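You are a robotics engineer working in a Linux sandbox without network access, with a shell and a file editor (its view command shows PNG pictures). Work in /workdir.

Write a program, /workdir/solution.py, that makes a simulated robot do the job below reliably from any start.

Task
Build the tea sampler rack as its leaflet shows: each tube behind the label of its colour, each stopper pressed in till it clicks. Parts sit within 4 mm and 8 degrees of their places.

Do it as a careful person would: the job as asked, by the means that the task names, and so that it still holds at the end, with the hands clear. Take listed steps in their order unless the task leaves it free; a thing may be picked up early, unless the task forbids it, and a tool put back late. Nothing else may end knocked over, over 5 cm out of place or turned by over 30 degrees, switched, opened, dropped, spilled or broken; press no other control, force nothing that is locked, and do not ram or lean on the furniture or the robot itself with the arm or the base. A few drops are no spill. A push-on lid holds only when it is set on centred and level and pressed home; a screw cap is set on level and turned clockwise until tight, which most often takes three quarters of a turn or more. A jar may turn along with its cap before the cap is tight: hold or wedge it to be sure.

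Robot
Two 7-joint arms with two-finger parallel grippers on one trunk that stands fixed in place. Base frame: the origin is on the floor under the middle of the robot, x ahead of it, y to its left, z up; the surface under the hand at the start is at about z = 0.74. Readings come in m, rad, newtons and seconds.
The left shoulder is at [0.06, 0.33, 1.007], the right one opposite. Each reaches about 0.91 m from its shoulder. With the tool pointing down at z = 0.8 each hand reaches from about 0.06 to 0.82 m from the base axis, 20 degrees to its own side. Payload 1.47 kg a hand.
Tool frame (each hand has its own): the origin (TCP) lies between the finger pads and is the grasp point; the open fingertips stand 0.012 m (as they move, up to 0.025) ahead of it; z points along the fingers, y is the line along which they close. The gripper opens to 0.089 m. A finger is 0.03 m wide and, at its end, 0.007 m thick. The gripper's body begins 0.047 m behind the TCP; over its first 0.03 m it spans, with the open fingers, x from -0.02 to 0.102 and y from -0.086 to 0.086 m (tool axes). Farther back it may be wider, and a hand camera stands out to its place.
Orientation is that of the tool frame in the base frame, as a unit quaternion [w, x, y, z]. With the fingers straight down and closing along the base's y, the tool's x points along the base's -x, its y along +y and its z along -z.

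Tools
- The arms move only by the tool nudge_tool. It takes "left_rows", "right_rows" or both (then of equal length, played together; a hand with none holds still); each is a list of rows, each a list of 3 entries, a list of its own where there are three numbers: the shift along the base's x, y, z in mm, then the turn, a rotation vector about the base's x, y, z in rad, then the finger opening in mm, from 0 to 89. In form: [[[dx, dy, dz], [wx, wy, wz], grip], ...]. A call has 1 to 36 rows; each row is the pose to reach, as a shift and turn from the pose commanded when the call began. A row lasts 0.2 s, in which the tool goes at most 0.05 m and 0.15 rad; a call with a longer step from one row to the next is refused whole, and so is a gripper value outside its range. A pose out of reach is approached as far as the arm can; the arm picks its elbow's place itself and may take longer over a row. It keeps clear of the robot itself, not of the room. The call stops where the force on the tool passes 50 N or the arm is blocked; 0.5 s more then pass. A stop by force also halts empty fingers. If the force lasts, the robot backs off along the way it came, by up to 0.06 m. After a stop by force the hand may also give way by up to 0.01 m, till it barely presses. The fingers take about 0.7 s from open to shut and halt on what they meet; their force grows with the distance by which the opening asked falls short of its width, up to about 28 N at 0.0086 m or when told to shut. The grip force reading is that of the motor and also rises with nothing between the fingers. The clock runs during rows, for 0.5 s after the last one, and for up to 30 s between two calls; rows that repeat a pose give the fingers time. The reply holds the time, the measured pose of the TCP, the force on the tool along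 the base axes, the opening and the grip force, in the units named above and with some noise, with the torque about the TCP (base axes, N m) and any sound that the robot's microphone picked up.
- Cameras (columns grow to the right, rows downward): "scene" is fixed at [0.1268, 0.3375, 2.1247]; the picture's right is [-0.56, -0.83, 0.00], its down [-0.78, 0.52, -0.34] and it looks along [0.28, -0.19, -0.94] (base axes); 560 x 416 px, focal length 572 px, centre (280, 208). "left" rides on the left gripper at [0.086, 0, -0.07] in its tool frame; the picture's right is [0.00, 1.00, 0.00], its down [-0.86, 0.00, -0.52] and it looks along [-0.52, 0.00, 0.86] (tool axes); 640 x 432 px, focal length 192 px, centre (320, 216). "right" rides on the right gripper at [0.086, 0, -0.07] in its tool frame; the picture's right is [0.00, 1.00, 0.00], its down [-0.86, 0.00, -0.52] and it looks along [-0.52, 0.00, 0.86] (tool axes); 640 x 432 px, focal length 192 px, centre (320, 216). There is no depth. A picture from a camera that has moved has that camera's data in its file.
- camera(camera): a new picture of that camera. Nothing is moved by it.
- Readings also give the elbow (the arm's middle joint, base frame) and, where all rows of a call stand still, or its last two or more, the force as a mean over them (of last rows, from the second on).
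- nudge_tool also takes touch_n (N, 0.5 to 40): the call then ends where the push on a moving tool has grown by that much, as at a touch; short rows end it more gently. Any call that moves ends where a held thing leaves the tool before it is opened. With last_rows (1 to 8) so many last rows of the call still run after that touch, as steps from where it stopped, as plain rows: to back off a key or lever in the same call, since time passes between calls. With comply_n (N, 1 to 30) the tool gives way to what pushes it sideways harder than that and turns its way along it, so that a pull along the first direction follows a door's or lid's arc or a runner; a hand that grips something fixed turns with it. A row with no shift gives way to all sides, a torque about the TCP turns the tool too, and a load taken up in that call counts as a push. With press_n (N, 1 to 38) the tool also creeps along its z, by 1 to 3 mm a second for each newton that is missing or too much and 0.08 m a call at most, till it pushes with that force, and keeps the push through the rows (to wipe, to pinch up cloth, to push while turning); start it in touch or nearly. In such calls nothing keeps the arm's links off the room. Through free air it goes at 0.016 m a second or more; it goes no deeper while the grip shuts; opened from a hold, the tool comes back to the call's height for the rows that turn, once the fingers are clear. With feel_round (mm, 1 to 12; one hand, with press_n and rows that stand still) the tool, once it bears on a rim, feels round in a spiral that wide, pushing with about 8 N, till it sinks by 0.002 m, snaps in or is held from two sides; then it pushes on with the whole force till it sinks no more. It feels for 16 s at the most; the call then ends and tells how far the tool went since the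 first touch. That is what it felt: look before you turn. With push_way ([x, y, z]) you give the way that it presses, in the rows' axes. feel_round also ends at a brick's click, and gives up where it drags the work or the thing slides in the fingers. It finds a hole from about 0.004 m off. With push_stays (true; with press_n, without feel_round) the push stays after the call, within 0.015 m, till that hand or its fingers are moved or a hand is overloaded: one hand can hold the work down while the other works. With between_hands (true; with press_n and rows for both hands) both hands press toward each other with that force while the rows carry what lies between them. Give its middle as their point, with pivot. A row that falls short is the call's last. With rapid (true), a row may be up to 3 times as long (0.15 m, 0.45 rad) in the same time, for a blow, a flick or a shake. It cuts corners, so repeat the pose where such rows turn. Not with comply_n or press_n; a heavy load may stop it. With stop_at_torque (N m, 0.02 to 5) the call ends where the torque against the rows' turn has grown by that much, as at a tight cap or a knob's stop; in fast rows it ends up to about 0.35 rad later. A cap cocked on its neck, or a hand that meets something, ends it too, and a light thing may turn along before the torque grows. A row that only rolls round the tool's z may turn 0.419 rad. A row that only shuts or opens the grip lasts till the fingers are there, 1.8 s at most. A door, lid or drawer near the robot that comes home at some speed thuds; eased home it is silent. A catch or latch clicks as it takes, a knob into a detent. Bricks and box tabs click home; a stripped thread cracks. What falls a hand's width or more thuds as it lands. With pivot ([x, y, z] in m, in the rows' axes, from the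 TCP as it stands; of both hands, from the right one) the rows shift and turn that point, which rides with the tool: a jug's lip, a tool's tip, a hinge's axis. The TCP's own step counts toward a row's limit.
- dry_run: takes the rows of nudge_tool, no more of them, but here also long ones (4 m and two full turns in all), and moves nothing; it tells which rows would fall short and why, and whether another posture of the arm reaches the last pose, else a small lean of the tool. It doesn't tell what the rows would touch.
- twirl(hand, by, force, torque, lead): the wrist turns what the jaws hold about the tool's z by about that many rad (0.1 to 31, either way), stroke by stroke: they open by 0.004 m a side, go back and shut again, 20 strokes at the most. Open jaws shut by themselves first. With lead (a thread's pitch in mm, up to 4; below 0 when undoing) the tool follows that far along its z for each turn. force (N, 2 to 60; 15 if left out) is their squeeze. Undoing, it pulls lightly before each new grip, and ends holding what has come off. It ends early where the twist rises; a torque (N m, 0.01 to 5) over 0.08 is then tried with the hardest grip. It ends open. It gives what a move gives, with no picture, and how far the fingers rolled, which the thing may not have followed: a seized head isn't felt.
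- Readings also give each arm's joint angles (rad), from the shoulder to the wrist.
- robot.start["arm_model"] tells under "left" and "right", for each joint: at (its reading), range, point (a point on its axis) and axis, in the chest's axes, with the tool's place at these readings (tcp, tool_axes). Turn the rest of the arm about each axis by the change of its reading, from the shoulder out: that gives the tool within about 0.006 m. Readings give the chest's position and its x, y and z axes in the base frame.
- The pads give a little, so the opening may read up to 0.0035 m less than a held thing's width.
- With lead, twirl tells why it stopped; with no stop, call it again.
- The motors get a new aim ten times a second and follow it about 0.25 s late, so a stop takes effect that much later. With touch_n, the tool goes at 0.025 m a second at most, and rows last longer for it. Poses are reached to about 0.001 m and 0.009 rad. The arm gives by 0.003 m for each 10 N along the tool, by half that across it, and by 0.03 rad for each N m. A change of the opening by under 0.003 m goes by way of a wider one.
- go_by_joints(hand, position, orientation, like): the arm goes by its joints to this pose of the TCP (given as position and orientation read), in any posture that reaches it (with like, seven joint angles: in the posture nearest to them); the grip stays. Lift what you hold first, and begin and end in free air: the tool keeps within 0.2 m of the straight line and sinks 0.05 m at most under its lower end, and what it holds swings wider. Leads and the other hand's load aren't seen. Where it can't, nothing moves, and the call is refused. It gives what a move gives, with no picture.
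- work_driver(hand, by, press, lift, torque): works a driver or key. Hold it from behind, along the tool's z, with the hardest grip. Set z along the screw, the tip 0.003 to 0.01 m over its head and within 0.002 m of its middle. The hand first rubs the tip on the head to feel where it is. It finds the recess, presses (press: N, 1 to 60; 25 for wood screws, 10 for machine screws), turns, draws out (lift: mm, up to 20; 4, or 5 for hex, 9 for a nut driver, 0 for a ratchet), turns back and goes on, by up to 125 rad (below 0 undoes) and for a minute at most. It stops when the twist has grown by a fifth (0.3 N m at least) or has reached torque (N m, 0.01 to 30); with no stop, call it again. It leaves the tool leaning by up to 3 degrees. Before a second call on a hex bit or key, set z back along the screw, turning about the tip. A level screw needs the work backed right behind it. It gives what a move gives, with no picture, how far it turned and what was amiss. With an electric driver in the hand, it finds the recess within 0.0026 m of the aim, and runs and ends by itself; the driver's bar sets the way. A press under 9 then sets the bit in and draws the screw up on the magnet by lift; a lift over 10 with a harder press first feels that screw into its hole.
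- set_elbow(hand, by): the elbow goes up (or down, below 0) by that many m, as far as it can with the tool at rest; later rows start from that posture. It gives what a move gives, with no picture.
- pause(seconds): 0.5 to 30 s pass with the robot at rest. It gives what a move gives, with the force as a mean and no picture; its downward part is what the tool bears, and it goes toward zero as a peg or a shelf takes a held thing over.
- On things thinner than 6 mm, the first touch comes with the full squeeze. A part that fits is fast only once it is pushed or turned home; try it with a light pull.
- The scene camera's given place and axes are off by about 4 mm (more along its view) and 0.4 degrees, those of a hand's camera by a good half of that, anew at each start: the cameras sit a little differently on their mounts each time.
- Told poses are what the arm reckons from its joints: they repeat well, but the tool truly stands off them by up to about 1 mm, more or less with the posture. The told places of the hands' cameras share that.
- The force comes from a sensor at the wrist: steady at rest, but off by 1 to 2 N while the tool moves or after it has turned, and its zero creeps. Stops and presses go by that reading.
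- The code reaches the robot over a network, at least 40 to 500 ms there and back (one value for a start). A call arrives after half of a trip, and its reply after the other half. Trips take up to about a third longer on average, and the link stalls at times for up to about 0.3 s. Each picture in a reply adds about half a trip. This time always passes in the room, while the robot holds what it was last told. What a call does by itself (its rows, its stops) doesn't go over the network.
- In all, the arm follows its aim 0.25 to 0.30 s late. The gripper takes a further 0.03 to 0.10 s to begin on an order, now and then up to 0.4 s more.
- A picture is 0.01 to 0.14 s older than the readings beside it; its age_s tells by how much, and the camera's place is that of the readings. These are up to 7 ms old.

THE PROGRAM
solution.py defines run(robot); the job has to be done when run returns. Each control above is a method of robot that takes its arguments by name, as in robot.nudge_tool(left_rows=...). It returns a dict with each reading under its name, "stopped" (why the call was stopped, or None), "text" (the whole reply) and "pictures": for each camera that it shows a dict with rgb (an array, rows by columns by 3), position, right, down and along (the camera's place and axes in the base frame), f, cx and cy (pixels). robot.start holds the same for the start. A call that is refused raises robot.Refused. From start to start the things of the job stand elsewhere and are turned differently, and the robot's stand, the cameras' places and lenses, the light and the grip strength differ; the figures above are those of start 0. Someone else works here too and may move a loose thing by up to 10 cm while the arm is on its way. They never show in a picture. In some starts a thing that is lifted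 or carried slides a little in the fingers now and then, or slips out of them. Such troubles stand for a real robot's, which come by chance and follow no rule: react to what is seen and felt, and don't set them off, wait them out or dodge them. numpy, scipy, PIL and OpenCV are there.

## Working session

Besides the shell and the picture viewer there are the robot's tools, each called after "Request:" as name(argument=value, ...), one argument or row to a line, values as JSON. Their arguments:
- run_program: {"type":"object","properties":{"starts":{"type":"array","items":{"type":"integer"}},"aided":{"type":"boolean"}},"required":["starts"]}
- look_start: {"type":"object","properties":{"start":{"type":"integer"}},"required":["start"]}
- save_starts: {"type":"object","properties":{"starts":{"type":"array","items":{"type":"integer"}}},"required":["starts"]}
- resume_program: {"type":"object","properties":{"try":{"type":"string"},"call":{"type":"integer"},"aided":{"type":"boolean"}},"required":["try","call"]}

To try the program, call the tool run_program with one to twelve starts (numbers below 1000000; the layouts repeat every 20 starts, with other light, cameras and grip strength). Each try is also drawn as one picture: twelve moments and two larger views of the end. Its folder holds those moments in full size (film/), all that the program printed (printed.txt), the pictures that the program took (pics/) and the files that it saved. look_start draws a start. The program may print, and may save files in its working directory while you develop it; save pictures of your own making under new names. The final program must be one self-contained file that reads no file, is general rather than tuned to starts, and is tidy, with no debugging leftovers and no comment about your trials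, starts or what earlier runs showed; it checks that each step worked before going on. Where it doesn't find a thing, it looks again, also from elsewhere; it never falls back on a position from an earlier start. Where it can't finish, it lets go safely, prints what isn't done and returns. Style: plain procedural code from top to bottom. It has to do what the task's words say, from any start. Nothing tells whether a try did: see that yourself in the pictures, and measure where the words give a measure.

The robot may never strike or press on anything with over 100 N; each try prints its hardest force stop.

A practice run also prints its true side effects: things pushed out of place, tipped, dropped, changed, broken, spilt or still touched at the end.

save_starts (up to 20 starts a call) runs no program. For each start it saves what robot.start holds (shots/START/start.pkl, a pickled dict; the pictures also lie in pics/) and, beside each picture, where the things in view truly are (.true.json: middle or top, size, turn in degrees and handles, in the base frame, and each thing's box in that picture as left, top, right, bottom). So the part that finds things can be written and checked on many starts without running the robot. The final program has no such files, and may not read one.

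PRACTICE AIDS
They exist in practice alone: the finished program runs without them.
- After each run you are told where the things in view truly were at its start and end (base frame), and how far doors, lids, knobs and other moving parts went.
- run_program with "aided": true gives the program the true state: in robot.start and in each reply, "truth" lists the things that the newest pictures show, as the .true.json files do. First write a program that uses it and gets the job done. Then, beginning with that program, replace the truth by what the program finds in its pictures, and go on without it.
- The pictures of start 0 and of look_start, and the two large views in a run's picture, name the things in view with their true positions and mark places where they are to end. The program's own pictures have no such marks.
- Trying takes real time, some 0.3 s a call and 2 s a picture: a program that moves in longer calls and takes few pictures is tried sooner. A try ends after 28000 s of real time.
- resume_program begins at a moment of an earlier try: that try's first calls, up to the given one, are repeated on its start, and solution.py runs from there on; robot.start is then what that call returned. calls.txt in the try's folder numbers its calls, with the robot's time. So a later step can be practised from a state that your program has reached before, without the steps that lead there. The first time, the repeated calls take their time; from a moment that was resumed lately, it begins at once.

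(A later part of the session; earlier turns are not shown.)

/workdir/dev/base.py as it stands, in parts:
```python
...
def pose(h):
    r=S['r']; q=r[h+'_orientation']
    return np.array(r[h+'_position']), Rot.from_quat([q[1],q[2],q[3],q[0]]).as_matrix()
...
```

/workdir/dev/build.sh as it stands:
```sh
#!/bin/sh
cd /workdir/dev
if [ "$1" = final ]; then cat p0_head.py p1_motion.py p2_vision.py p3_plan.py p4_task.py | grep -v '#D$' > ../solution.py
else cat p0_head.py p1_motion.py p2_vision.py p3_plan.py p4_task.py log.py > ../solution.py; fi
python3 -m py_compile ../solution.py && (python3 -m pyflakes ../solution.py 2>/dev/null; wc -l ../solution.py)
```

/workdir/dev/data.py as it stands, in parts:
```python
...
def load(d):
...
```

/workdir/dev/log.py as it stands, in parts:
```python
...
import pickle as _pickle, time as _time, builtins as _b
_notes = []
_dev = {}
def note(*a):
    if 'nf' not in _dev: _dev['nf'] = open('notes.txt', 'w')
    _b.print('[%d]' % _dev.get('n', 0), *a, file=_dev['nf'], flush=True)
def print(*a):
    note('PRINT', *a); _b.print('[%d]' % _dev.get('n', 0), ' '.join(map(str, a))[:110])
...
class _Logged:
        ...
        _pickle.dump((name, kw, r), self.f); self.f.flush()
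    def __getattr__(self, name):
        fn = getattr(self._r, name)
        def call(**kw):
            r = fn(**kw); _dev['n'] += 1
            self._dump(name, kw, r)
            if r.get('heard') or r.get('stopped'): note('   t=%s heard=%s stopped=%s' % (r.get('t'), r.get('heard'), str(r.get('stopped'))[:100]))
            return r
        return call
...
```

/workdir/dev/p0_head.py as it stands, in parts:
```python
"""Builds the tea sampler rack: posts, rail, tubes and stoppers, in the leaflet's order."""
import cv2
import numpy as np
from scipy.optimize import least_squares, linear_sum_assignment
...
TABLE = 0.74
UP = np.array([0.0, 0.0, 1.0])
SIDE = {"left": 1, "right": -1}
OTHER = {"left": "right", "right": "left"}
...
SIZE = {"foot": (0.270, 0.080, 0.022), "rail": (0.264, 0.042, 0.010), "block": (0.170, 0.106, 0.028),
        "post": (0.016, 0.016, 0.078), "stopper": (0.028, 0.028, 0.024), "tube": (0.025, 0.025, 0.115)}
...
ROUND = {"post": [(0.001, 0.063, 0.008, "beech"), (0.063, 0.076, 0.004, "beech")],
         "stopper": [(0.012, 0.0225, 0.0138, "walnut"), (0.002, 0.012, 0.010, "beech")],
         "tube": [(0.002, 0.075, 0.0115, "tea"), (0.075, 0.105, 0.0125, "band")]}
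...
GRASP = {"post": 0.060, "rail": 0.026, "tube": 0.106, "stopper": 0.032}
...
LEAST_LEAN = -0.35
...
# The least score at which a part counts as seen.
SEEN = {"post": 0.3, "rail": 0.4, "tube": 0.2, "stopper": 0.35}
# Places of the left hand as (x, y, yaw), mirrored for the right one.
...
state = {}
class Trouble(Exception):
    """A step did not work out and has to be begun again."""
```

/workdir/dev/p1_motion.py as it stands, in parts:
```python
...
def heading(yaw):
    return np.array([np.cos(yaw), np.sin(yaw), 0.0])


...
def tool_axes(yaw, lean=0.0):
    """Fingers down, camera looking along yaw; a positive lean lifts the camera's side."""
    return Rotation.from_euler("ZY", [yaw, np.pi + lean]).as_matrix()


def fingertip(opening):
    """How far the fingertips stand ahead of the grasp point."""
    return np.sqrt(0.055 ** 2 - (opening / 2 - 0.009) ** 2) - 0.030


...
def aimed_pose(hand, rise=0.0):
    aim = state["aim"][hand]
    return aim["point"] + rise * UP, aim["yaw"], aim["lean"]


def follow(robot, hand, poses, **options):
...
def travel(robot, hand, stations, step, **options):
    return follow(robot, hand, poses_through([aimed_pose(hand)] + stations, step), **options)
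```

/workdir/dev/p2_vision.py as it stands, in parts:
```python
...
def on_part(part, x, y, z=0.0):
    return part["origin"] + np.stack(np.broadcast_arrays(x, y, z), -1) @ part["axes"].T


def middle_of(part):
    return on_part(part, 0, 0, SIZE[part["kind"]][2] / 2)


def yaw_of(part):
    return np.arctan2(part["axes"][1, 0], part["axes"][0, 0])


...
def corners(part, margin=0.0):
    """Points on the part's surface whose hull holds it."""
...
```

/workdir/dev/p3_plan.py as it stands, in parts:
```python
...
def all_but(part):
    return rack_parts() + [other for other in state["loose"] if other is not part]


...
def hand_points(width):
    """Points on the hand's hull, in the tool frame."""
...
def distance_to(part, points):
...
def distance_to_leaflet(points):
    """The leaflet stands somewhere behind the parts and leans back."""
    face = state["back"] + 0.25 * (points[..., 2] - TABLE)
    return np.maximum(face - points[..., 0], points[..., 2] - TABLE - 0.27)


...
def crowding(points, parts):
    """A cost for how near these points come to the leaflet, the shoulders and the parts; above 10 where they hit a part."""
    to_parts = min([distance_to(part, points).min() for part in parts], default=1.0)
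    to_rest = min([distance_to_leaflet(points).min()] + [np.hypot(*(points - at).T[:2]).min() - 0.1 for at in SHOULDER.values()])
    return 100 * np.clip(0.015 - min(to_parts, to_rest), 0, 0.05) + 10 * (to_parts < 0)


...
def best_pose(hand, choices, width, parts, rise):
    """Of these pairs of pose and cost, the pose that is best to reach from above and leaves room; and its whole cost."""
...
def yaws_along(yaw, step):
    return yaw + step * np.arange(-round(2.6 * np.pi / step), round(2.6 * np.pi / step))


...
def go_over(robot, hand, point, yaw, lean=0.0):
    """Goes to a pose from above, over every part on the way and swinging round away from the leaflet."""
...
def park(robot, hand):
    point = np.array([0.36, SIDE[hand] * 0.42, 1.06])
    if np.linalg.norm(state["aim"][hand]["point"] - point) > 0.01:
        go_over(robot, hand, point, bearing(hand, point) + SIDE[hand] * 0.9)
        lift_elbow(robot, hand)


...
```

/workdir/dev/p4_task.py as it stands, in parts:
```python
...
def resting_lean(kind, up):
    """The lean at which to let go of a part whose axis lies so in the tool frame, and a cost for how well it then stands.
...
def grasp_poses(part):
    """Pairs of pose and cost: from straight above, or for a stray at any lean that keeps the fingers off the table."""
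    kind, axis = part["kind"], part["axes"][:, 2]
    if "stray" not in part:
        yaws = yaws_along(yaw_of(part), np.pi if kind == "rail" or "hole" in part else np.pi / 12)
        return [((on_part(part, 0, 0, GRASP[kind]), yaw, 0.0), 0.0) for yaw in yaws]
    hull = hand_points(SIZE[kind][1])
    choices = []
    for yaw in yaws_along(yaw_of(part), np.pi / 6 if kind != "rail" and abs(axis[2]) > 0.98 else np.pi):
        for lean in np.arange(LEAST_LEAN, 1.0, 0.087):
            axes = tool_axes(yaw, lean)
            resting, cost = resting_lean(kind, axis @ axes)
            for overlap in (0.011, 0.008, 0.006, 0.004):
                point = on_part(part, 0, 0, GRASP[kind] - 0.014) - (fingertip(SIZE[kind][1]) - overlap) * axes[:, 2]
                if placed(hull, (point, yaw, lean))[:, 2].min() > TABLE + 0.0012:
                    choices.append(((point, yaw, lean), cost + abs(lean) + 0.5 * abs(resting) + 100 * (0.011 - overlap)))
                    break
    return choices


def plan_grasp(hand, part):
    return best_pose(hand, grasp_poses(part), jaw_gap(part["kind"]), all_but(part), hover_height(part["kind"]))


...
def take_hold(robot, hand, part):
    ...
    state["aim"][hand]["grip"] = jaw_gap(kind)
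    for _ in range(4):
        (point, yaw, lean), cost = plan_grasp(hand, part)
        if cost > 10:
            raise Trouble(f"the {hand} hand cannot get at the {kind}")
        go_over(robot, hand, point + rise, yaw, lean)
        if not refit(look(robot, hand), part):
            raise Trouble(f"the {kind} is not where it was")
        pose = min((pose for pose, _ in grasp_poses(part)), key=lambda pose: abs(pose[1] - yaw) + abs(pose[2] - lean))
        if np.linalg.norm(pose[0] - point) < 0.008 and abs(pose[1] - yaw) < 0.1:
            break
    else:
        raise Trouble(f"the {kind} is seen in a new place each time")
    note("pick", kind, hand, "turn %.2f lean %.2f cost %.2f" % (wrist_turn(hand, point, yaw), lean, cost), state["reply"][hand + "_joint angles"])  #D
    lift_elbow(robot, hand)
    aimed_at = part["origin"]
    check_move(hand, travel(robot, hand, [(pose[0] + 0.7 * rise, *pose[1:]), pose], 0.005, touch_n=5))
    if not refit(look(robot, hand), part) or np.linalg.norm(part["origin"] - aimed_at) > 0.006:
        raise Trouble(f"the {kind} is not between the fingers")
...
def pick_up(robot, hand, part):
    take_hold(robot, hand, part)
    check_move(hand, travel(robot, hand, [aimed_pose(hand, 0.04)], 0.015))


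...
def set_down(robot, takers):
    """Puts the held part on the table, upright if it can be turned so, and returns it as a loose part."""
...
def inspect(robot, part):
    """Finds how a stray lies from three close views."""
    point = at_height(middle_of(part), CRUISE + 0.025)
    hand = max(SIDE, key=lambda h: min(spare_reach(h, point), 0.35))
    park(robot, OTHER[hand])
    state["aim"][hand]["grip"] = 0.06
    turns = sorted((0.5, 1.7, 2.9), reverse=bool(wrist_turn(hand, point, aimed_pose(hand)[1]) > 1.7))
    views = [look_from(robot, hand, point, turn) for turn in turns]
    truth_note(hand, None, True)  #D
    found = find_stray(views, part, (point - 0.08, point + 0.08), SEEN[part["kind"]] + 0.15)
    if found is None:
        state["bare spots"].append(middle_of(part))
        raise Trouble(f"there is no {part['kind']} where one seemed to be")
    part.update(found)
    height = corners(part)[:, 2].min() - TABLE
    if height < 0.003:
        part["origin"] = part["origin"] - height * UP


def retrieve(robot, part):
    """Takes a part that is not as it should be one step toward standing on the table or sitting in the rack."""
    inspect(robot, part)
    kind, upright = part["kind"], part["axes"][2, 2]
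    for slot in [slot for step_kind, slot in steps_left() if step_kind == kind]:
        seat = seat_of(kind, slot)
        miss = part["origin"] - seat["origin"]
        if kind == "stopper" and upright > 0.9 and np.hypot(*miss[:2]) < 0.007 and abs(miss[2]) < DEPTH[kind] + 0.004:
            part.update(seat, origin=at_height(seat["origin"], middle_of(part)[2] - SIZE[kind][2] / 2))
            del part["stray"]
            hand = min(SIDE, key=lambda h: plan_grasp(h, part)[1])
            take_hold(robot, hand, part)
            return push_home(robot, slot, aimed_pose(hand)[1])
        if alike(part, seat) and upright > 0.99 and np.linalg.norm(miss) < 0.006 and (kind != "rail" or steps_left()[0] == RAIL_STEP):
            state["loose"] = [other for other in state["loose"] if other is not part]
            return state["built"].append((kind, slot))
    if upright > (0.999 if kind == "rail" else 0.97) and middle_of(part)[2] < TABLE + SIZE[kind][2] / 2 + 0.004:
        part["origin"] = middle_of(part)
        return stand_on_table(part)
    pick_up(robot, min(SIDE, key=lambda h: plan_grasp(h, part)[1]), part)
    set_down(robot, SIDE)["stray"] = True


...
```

View /workdir/tmp/m.png

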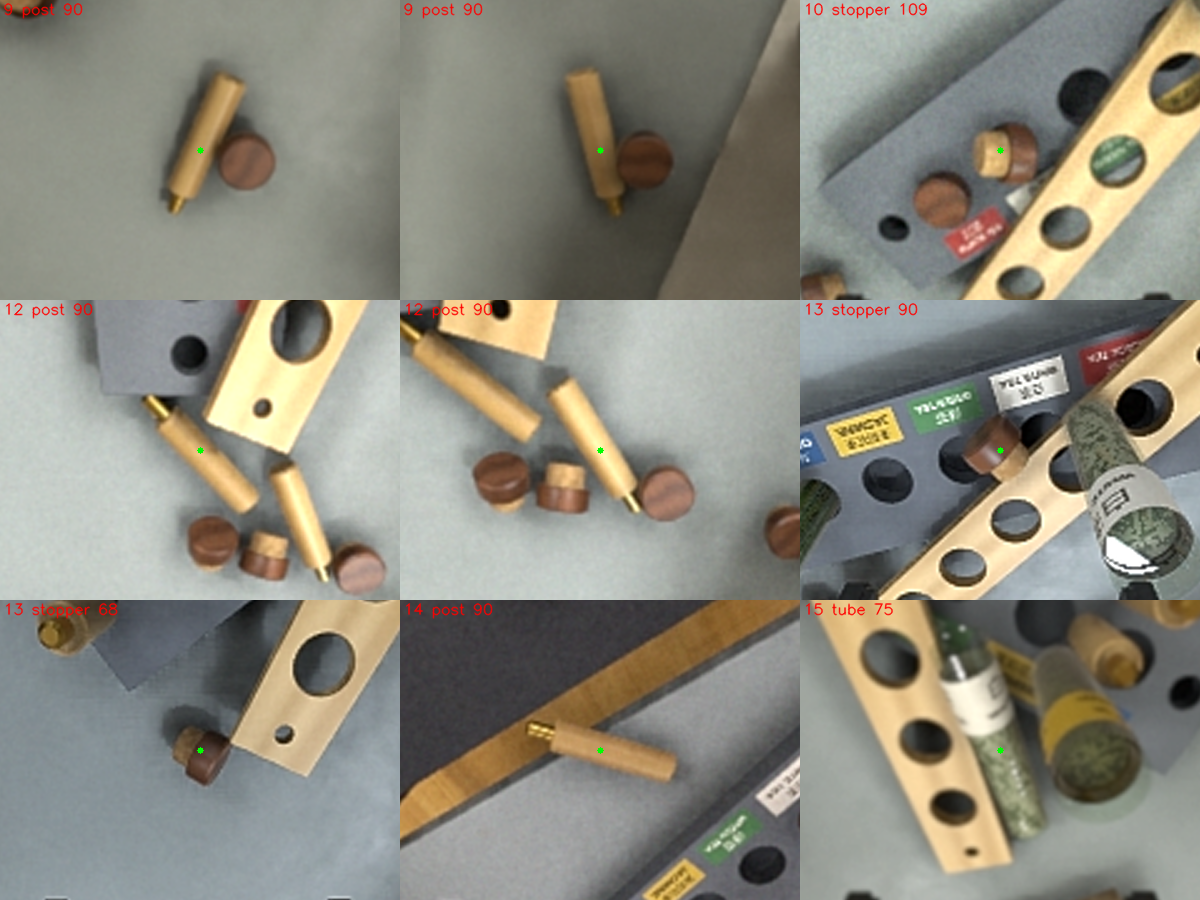

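```bash
cd /workdir && python3 - <<'E'
import json,glob,numpy as np
for s in range(20):
    T={}
    for f in glob.glob(f'shots/{s}/**/*.true.json',recursive=True):
        d=json.load(open(f)); d=d if isinstance(d,list) else d.get('things',d)
        for t in d:
            T[(t['name'],tuple(t.get('centre',t.get('top',[0]))))]=t
    L=[t for t in T.values() if 'leaflet' in t['name']]
    P=[t for t in T.values() if 'leaflet' not in t['name'] and 'centre' in t]
    mx=max(t['centre'][0]+abs(np.cos(np.radians(t['yaw'])))*t['size'][0]/2+abs(np.sin(np.radians(t['yaw'])))*t['size'][1]/2 for t in P)
    print(s,'%.3f'%mx,[(t['name'],t['centre'],t['size'],t['yaw'],t.get('tilt')) for t in L], sorted({t['name'] for t in P if not any(k in t['name'] for k in ('post','rail','foot','tube','stopper','block'))}))
E
```

```text
0 0.643 [('leaflet', [0.779, 0.234, 0.873], [0.42, 0.193, 0.265], -94.0, 0)] []
1 0.516 [('leaflet', [0.678, 0.176, 0.873], [0.42, 0.193, 0.265], -99.0, 0)] []
2 0.558 [('leaflet', [0.709, 0.203, 0.873], [0.42, 0.193, 0.265], -94.0, 0)] []
3 0.565 [('leaflet', [0.707, 0.221, 0.873], [0.42, 0.193, 0.265], -93.0, 0)] []
4 0.651 [('leaflet', [0.781, -0.27, 0.873], [0.42, 0.193, 0.265], 90.0, 0)] []
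5 0.573 [('leaflet', [0.731, -0.17, 0.873], [0.42, 0.193, 0.265], 90.0, 0)] []
6 0.566 [('leaflet', [0.681, 0.26, 0.873], [0.42, 0.193, 0.265], -89.0, 0)] []
7 0.578 [('leaflet', [0.681, -0.27, 0.873], [0.42, 0.193, 0.265], 90.0, 0)] []
8 0.531 [('leaflet', [0.681, -0.32, 0.873], [0.42, 0.193, 0.265], 90.0, 0)] []
9 0.711 [('leaflet', [0.831, -0.12, 0.873], [0.42, 0.193, 0.265], 90.0, 0)] []
10 0.647 [('leaflet', [0.785, 0.346, 0.873], [0.42, 0.193, 0.265], -86.0, 0)] []
11 0.649 [('leaflet', [0.781, -0.12, 0.873], [0.42, 0.193, 0.265], 90.0, 0)] []
12 0.598 [('leaflet', [0.731, -0.27, 0.873], [0.42, 0.193, 0.265], 90.0, 0)] []
13 0.576 [('leaflet', [0.731, -0.22, 0.873], [0.42, 0.193, 0.265], 90.0, 0)] []
14 0.547 [('leaflet', [0.692, 0.314, 0.873], [0.42, 0.193, 0.265], -88.0, 0)] []
15 0.619 [('leaflet', [0.757, 0.277, 0.873], [0.42, 0.193, 0.265], -92.0, 0)] []
16 0.554 [('leaflet', [0.681, -0.17, 0.873], [0.42, 0.193, 0.265], 90.0, 0)] []
17 0.620 [('leaflet', [0.742, 0.274, 0.873], [0.42, 0.193, 0.265], -91.0, 0)] []
18 0.732 [] []
19 0.554 [('leaflet', [0.681, -0.17, 0.873], [0.42, 0.193, 0.265], 90.0, 0)] []
```

View /workdir/start0/pics/000_scene.png

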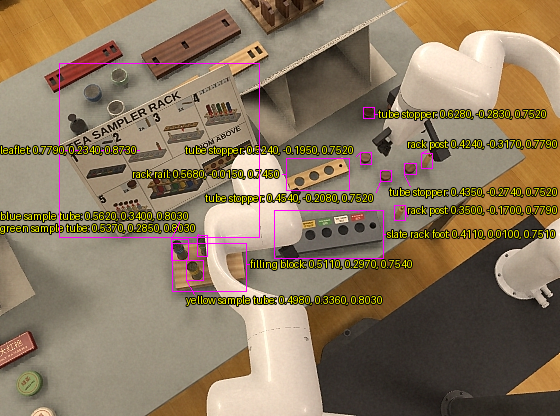

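```bash
cd /workdir/dev && python3 - <<'E'
def sub(f,a,b):
    s=open(f).read(); assert s.count(a)==1,(f,a,s.count(a)); open(f,'w').write(s.replace(a,b))
f='p4_task.py'
s=open(f).read(); i=s.index('    hull = hand_points(SIZE[kind][1])\n    choices = []'); j=s.index('def plan_grasp')
s=s[:i]+'''    hull, tip = hand_points(SIZE[kind][1]), fingertip(SIZE[kind][1])
    choices = []
    for yaw, lean in product(yaws_along(yaw_of(part), np.pi / 6 if kind != "rail" and abs(axis[2]) > 0.98 else np.pi),
                             np.arange(LEAST_LEAN, 1.0, 0.087)):
        axes = tool_axes(yaw, lean)
        resting, cost = resting_lean(kind, axis @ axes)
        lowest = (hull @ axes[2]).min()
        for along, aside in product((0, -1, 1), repeat=2):
            point = on_part(part, 0, 0, GRASP[kind] - 0.014) + axes @ [along * (0.04 if kind == "rail" else 0.007), aside * 0.006, -tip]
            overlap = min(0.011, (point[2] + lowest - TABLE - 0.0012) / np.cos(lean))
            if overlap > 0.0035:
                extra = abs(lean) + 0.5 * abs(resting) + 100 * (0.011 - overlap) + abs(along) + 0.6 * abs(aside)
                choices.append(((point + overlap * axes[:, 2], yaw, lean), cost + extra))
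    return choices


'''+s[j:]
open(f,'w').write(s)
sub(f,'''        pose = min((pose for pose, _ in grasp_poses(part)), key=lambda pose: abs(pose[1] - yaw) + abs(pose[2] - lean))
''','''        pose = min((pose for pose, _ in grasp_poses(part)),
                   key=lambda pose: np.linalg.norm(pose[0] - point) + abs(pose[1] - yaw) + abs(pose[2] - lean))
''')
sub(f,'''def retrieve(robot, part):''','''def brush_clear(robot, part):
    """Rolls a stray that is hemmed in toward free room, under the tips of the shut fingers."""
    others, body = all_but(part), corners(part)

    def hemmed_in(shift):
        gaps = [distance_to(other, body + shift).min() for other in others] + [distance_to_leaflet(body + shift).min()]
        inward = np.linalg.norm(middle_of(part) + shift - np.mean(state["table spots"], axis=0))
        return np.exp(-np.array(gaps) / 0.02).sum() + 2 * inward

    way = min((heading(angle) for angle in np.arange(24) * np.pi / 12), key=lambda way: hemmed_in(0.005 * way) + hemmed_in(0.02 * way))
    low, high, radius, _ = ROUND.get(part["kind"], [(0.0, 0.01, 0.005, None)])[0]
    choices = []
    for yaw, lean, share in product(yaws_along(0.0, np.pi / 12), (0.0, LEAST_LEAN, 0.4), (0.5, 0.15, 0.85)):
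        axes = tool_axes(yaw, lean)
        point = on_part(part, 0, 0, low + share * (high - low)) - (radius + fingertip(0.0)) * axes[:, 2]
        choices.append(((point, yaw, lean), 4 * abs(lean) + abs(share - 0.5) + 2 * abs(way @ axes[:, 1])))
    plans = {hand: best_pose(hand, choices, 0.0, others, 0.04) for hand in SIDE}
    hand = min(SIDE, key=lambda h: plans[h][1])
    (point, yaw, lean), cost = plans[hand]
    note("brush", hand, np.round(way, 2), np.round(point, 3), "yaw %.2f lean %.2f cost %.2f" % (yaw, lean, cost))  #D
    if cost > 10:
        raise Trouble(f"no hand gets at the {part['kind']}")
    park(robot, OTHER[hand])
    state["aim"][hand]["grip"] = 0.0
    go_over(robot, hand, point + 0.025 * UP, yaw, lean)
    if travel(robot, hand, [(point - 0.005 * UP, yaw, lean)], 0.0025, touch_n=3)["stopped"]:
        point = aimed_pose(hand, -0.001)[0]
        stroke = min(0.014 / max(abs(way @ tool_axes(yaw)[:, 1]), 0.1), 0.03) * way
        travel(robot, hand, [(point, yaw, lean)], 0.002)
        follow(robot, hand, [(point + share * stroke + max(share - 1, 0) * 0.015 * UP, yaw, lean) for share in (0.2, 0.45, 0.7, 1, 1.3, 1.6)])
    travel(robot, hand, [aimed_pose(hand, 0.04)], 0.015)
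    part["origin"] = part["origin"] + 0.02 * way


def retrieve(robot, part):''')
sub(f,'''    pick_up(robot, min(SIDE, key=lambda h: plan_grasp(h, part)[1]), part)
    set_down(robot, SIDE)["stray"] = True
''','''    costs = {hand: plan_grasp(hand, part)[1] for hand in SIDE}
    if min(costs.values()) > 10:
        return brush_clear(robot, part)
    pick_up(robot, min(SIDE, key=costs.get), part)
    set_down(robot, SIDE)["stray"] = True
''')
sub('p0_head.py','''import cv2
''','''from itertools import product

import cv2
''')
sub('p0_head.py','"tube": 0.2,','"tube": 0.08,')
sub(f,'SEEN[part["kind"]] + 0.15)','0.35)')
sub('p3_plan.py','''    return 100 * np.clip(0.015 - min(to_parts, to_rest), 0, 0.05) + 10 * (to_parts < 0)''','''    return 100 * np.clip(0.015 - min(to_parts, to_rest), 0, 0.04) + 10 * (to_parts < 0.001)''')
s=open('log.py').read()
s=s.replace('''            r = fn(**kw); _dev['n'] += 1
''','''            r = self._maybe_drop(name, fn, kw); _dev['n'] += 1
''').replace('''    def __getattr__(self, name):''','''    def _maybe_drop(self, name, fn, kw):
        h = state.get('held')
        if 'rng' not in _dev: _dev['rng'] = np.random.default_rng(int(1e3 * abs(sum(self.start["left_joint angles"]))) + int(self.start['pictures']['left']['rgb'].sum() % 1000))
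        if name == 'nudge_tool' and h and not _dev.get('spare') and set(kw) <= {h['hand'] + '_rows'} and len(kw.get(h['hand'] + '_rows', [])) > 4:
            key = h['hand'] + '_rows'; rows = kw[key]
            hit = np.nonzero(_dev['rng'].random(len(rows)) < DROP_RATE.get(h['kind'], 0))[0]
            if len(hit) and _dev.get('drops', 0) < MOST_DROPS and not any(abs(h['axes'][2, 2]) < 0.9 for _ in [0]):
                k = hit[0]; _dev['drops'] = _dev.get('drops', 0) + 1
                wide = 1000 * SIZE[h['kind']][1] + 10
                fn(**{key: rows[:k] + [[a, b, wide] for a, b, _ in rows[k:k + 3]]})
                r = dict(fn(**{key: [[[0, 0, 0], [0, 0, 0], 0.0]]})); r['stopped'] = 'DEV DROP: the held thing left the tool'
                note('DEV DROP', h['kind'], 'row', k, 'of', len(rows), r[h['hand'] + '_position'])
                return r
        return fn(**kw)
    def __getattr__(self, name):''').replace('_notes = []','DROP_RATE = {}\nMOST_DROPS = 5')
open('log.py','w').write(s)
E
./build.sh && python3 t19.py 2>&1 | cut -c1-130 | awk '$0 ~ /NONE/ || $10>4 || $9>4'
```

```text
1518 ../solution.py
9 post 90 err 1 sc 0.89 right cost 14.5 lean -0.18 turn 5.2 tip 1 room -7 | turn 3.27 lean 1.39 cost 1.03 | 5.3 0.2 0.5
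9 post 90 err 1 sc 0.80 right cost 15.2 lean -0.18 turn 4.6 tip 1 room -9 | turn 3.27 lean 1.38 cost 1.02 | 5.1 0.2 0.5
9 green 90 err 3 sc 0.70 left cost 3.4 lean -0.18 turn 4.7 tip 1 room 3 | turn 3.36 lean 1.44 cost 1.16 | 12.9 0.1 0.4
9 blue 90 err 3 sc 0.95 right cost 1.4 lean -0.18 turn 1.6 tip 1 room 80 | turn 3.26 lean 1.45 cost 1.57 | 9.2 0.1 0.5
9 stopper 180 err 2 sc 0.73 right cost 6.6 lean -0.09 turn 2.4 tip 1 room 27 | turn 3.27 lean 0.90 cost 0.98 | 2.8 0.2 0.4
10 post 90 err 4 sc 0.91 left cost 8.2 lean -0.00 turn 1.2 tip 1 room 65 | turn 2.12 lean -0.09 cost 1.04 | 5.4 0.2 0.4
10 red 90 err 1 sc 0.85 left cost 4.3 lean 0.35 turn 3.3 tip 1 room 29 | turn 1.92 lean 0.35 cost 0.88 | 8.9 0.1 0.4
10 stopper 9 err 3 sc 1.00 right cost 12.3 lean -0.00 turn 2.2 tip 16 room -4 | turn 2.21 lean 0.05 cost 0.50 | 7.7 2.3 0.4
10 stopper 68 err 6 sc 0.97 left cost 1.1 lean -0.18 turn 1.6 tip 7 room 26 | turn 3.11 lean 0.90 cost 1.57 | 4.7 0.1 0.4
10 stopper 68 err 5 sc 0.96 left cost 1.1 lean -0.18 turn 2.0 tip 7 room 67 | turn 3.11 lean 0.90 cost 1.54 | 5.5 0.1 0.4
10 stopper 109 err 41 sc 1.00 right cost 12.3 lean -0.00 turn 1.0 tip 15 room -5 | turn 1.17 lean -0.00 cost 0.53 | 8.4 2.5 0.4
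12 post 90 err 2 sc 0.89 right cost 4.2 lean -0.26 turn 1.0 tip 1 room 4 | turn 2.54 lean 1.35 cost 2.04 | 5.4 0.1 0.5
12 post 90 err 1 sc 0.91 right cost 4.1 lean -0.18 turn 4.3 tip 1 room 4 | turn 2.46 lean 1.40 cost 2.15 | 5.0 0.1 0.5
12 rail 12 err 1 sc 1.00 left cost 1.5 lean -0.00 turn 2.1 tip 16 room 14 | turn 2.19 lean -0.09 cost 2.45 | 3.7 0.1 0.2
12 red 90 err 1 sc 0.87 left cost 5.8 lean -0.18 turn 4.7 tip 1 room 58 | turn 3.17 lean 1.38 cost 1.52 | 7.3 0.2 0.4
12 cream 90 err 3 sc 0.77 right cost 1.4 lean -0.18 turn 1.3 tip 1 room 22 | turn 3.15 lean 1.45 cost 1.53 | 9.6 0.1 0.4
12 stopper 69 err 33 sc 0.90 right cost 0.6 lean -0.09 turn 1.6 tip 9 room 38 | turn 3.15 lean 0.90 cost 0.80 | 9.2 0.1 0.4
12 stopper 69 err 5 sc 0.88 right cost 0.8 lean -0.26 turn 1.6 tip 6 room 38 | turn 3.15 lean 0.88 cost 0.82 | 8.1 0.1 0.4
13 post 90 err 2 sc 0.99 left cost 2.3 lean -0.26 turn 1.7 tip 1 room 34 | turn 3.26 lean 1.34 cost 2.58 | 5.1 0.1 0.4
13 red 90 err 2 sc 0.91 left cost 5.4 lean -0.09 turn 3.4 tip 4 room 26 | turn 3.26 lean 1.44 cost 1.86 | 9.2 0.3 0.4
13 stopper 90 NONE
13 stopper 68 err 6 sc 0.97 right cost 12.5 lean -0.09 turn 3.6 tip 9 room -1 | turn 2.41 lean 0.90 cost 1.26 | 6.5 0.5 0.3
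14 post 90 NONE
14 post 106 err 9 sc 1.00 left cost 4.6 lean 0.08 turn 1.0 tip 8 room 4 | turn 2.05 lean -0.34 cost 1.48 | 4.5 0.2 0.4
14 cream 90 err 2 sc 0.90 left cost 3.4 lean -0.00 turn 3.2 tip 2 room 57 | turn 2.01 lean -0.04 cost 1.44 | 9.1 0.1 0.3
14 blue 97 err 3 sc 0.86 left cost 1.6 lean -0.26 turn 3.9 tip 2 room 45 | turn 3.18 lean 1.45 cost 1.05 | 9.4 0.1 0.4
14 stopper 69 err 5 sc 0.98 right cost 0.7 lean -0.18 turn 2.2 tip 7 room 112 | turn 2.91 lean 0.90 cost 1.27 | 6.5 0.1 0.4
15 rail 10 err 1 sc 0.97 left cost 1.6 lean -0.09 turn 2.0 tip 23 room 4 | turn 3.16 lean -0.25 cost 1.97 | 3.8 0.2 0.2
15 red 90 err 2 sc 0.87 left cost 5.8 lean -0.18 turn 4.7 tip 1 room 96 | turn 3.06 lean 1.38 cost 1.12 | 10.2 0.2 0.4
15 cream 75 err 2 sc 0.86 left cost 12.9 lean -0.00 turn 2.1 tip 28 room -5 | turn 3.08 lean 1.27 cost 0.88 | 8.0 0.4 0.4
15 stopper 68 err 5 sc 0.99 left cost 1.1 lean -0.00 turn 1.5 tip 10 room 14 | turn 3.06 lean 0.90 cost 1.36 | 5.0 0.1 0.4
15 stopper 68 err 5 sc 1.00 right cost 1.0 lean -0.18 turn 4.1 tip 7 room 39 | turn 2.90 lean 0.89 cost 0.98 | 3.2 0.1 0.3
15 stopper 68 err 5 sc 0.99 left cost 4.3 lean -0.35 turn 0.7 tip 6 room 32 | turn 1.94 lean 0.16 cost 1.27 | 3.2 0.1 0.3
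15 stopper 8 err 7 sc 0.82 right cost 12.9 lean -0.00 turn 1.1 tip 12 room -8 | turn 2.02 lean 0.58 cost 0.84 | 7.0 0.4 0.3
```

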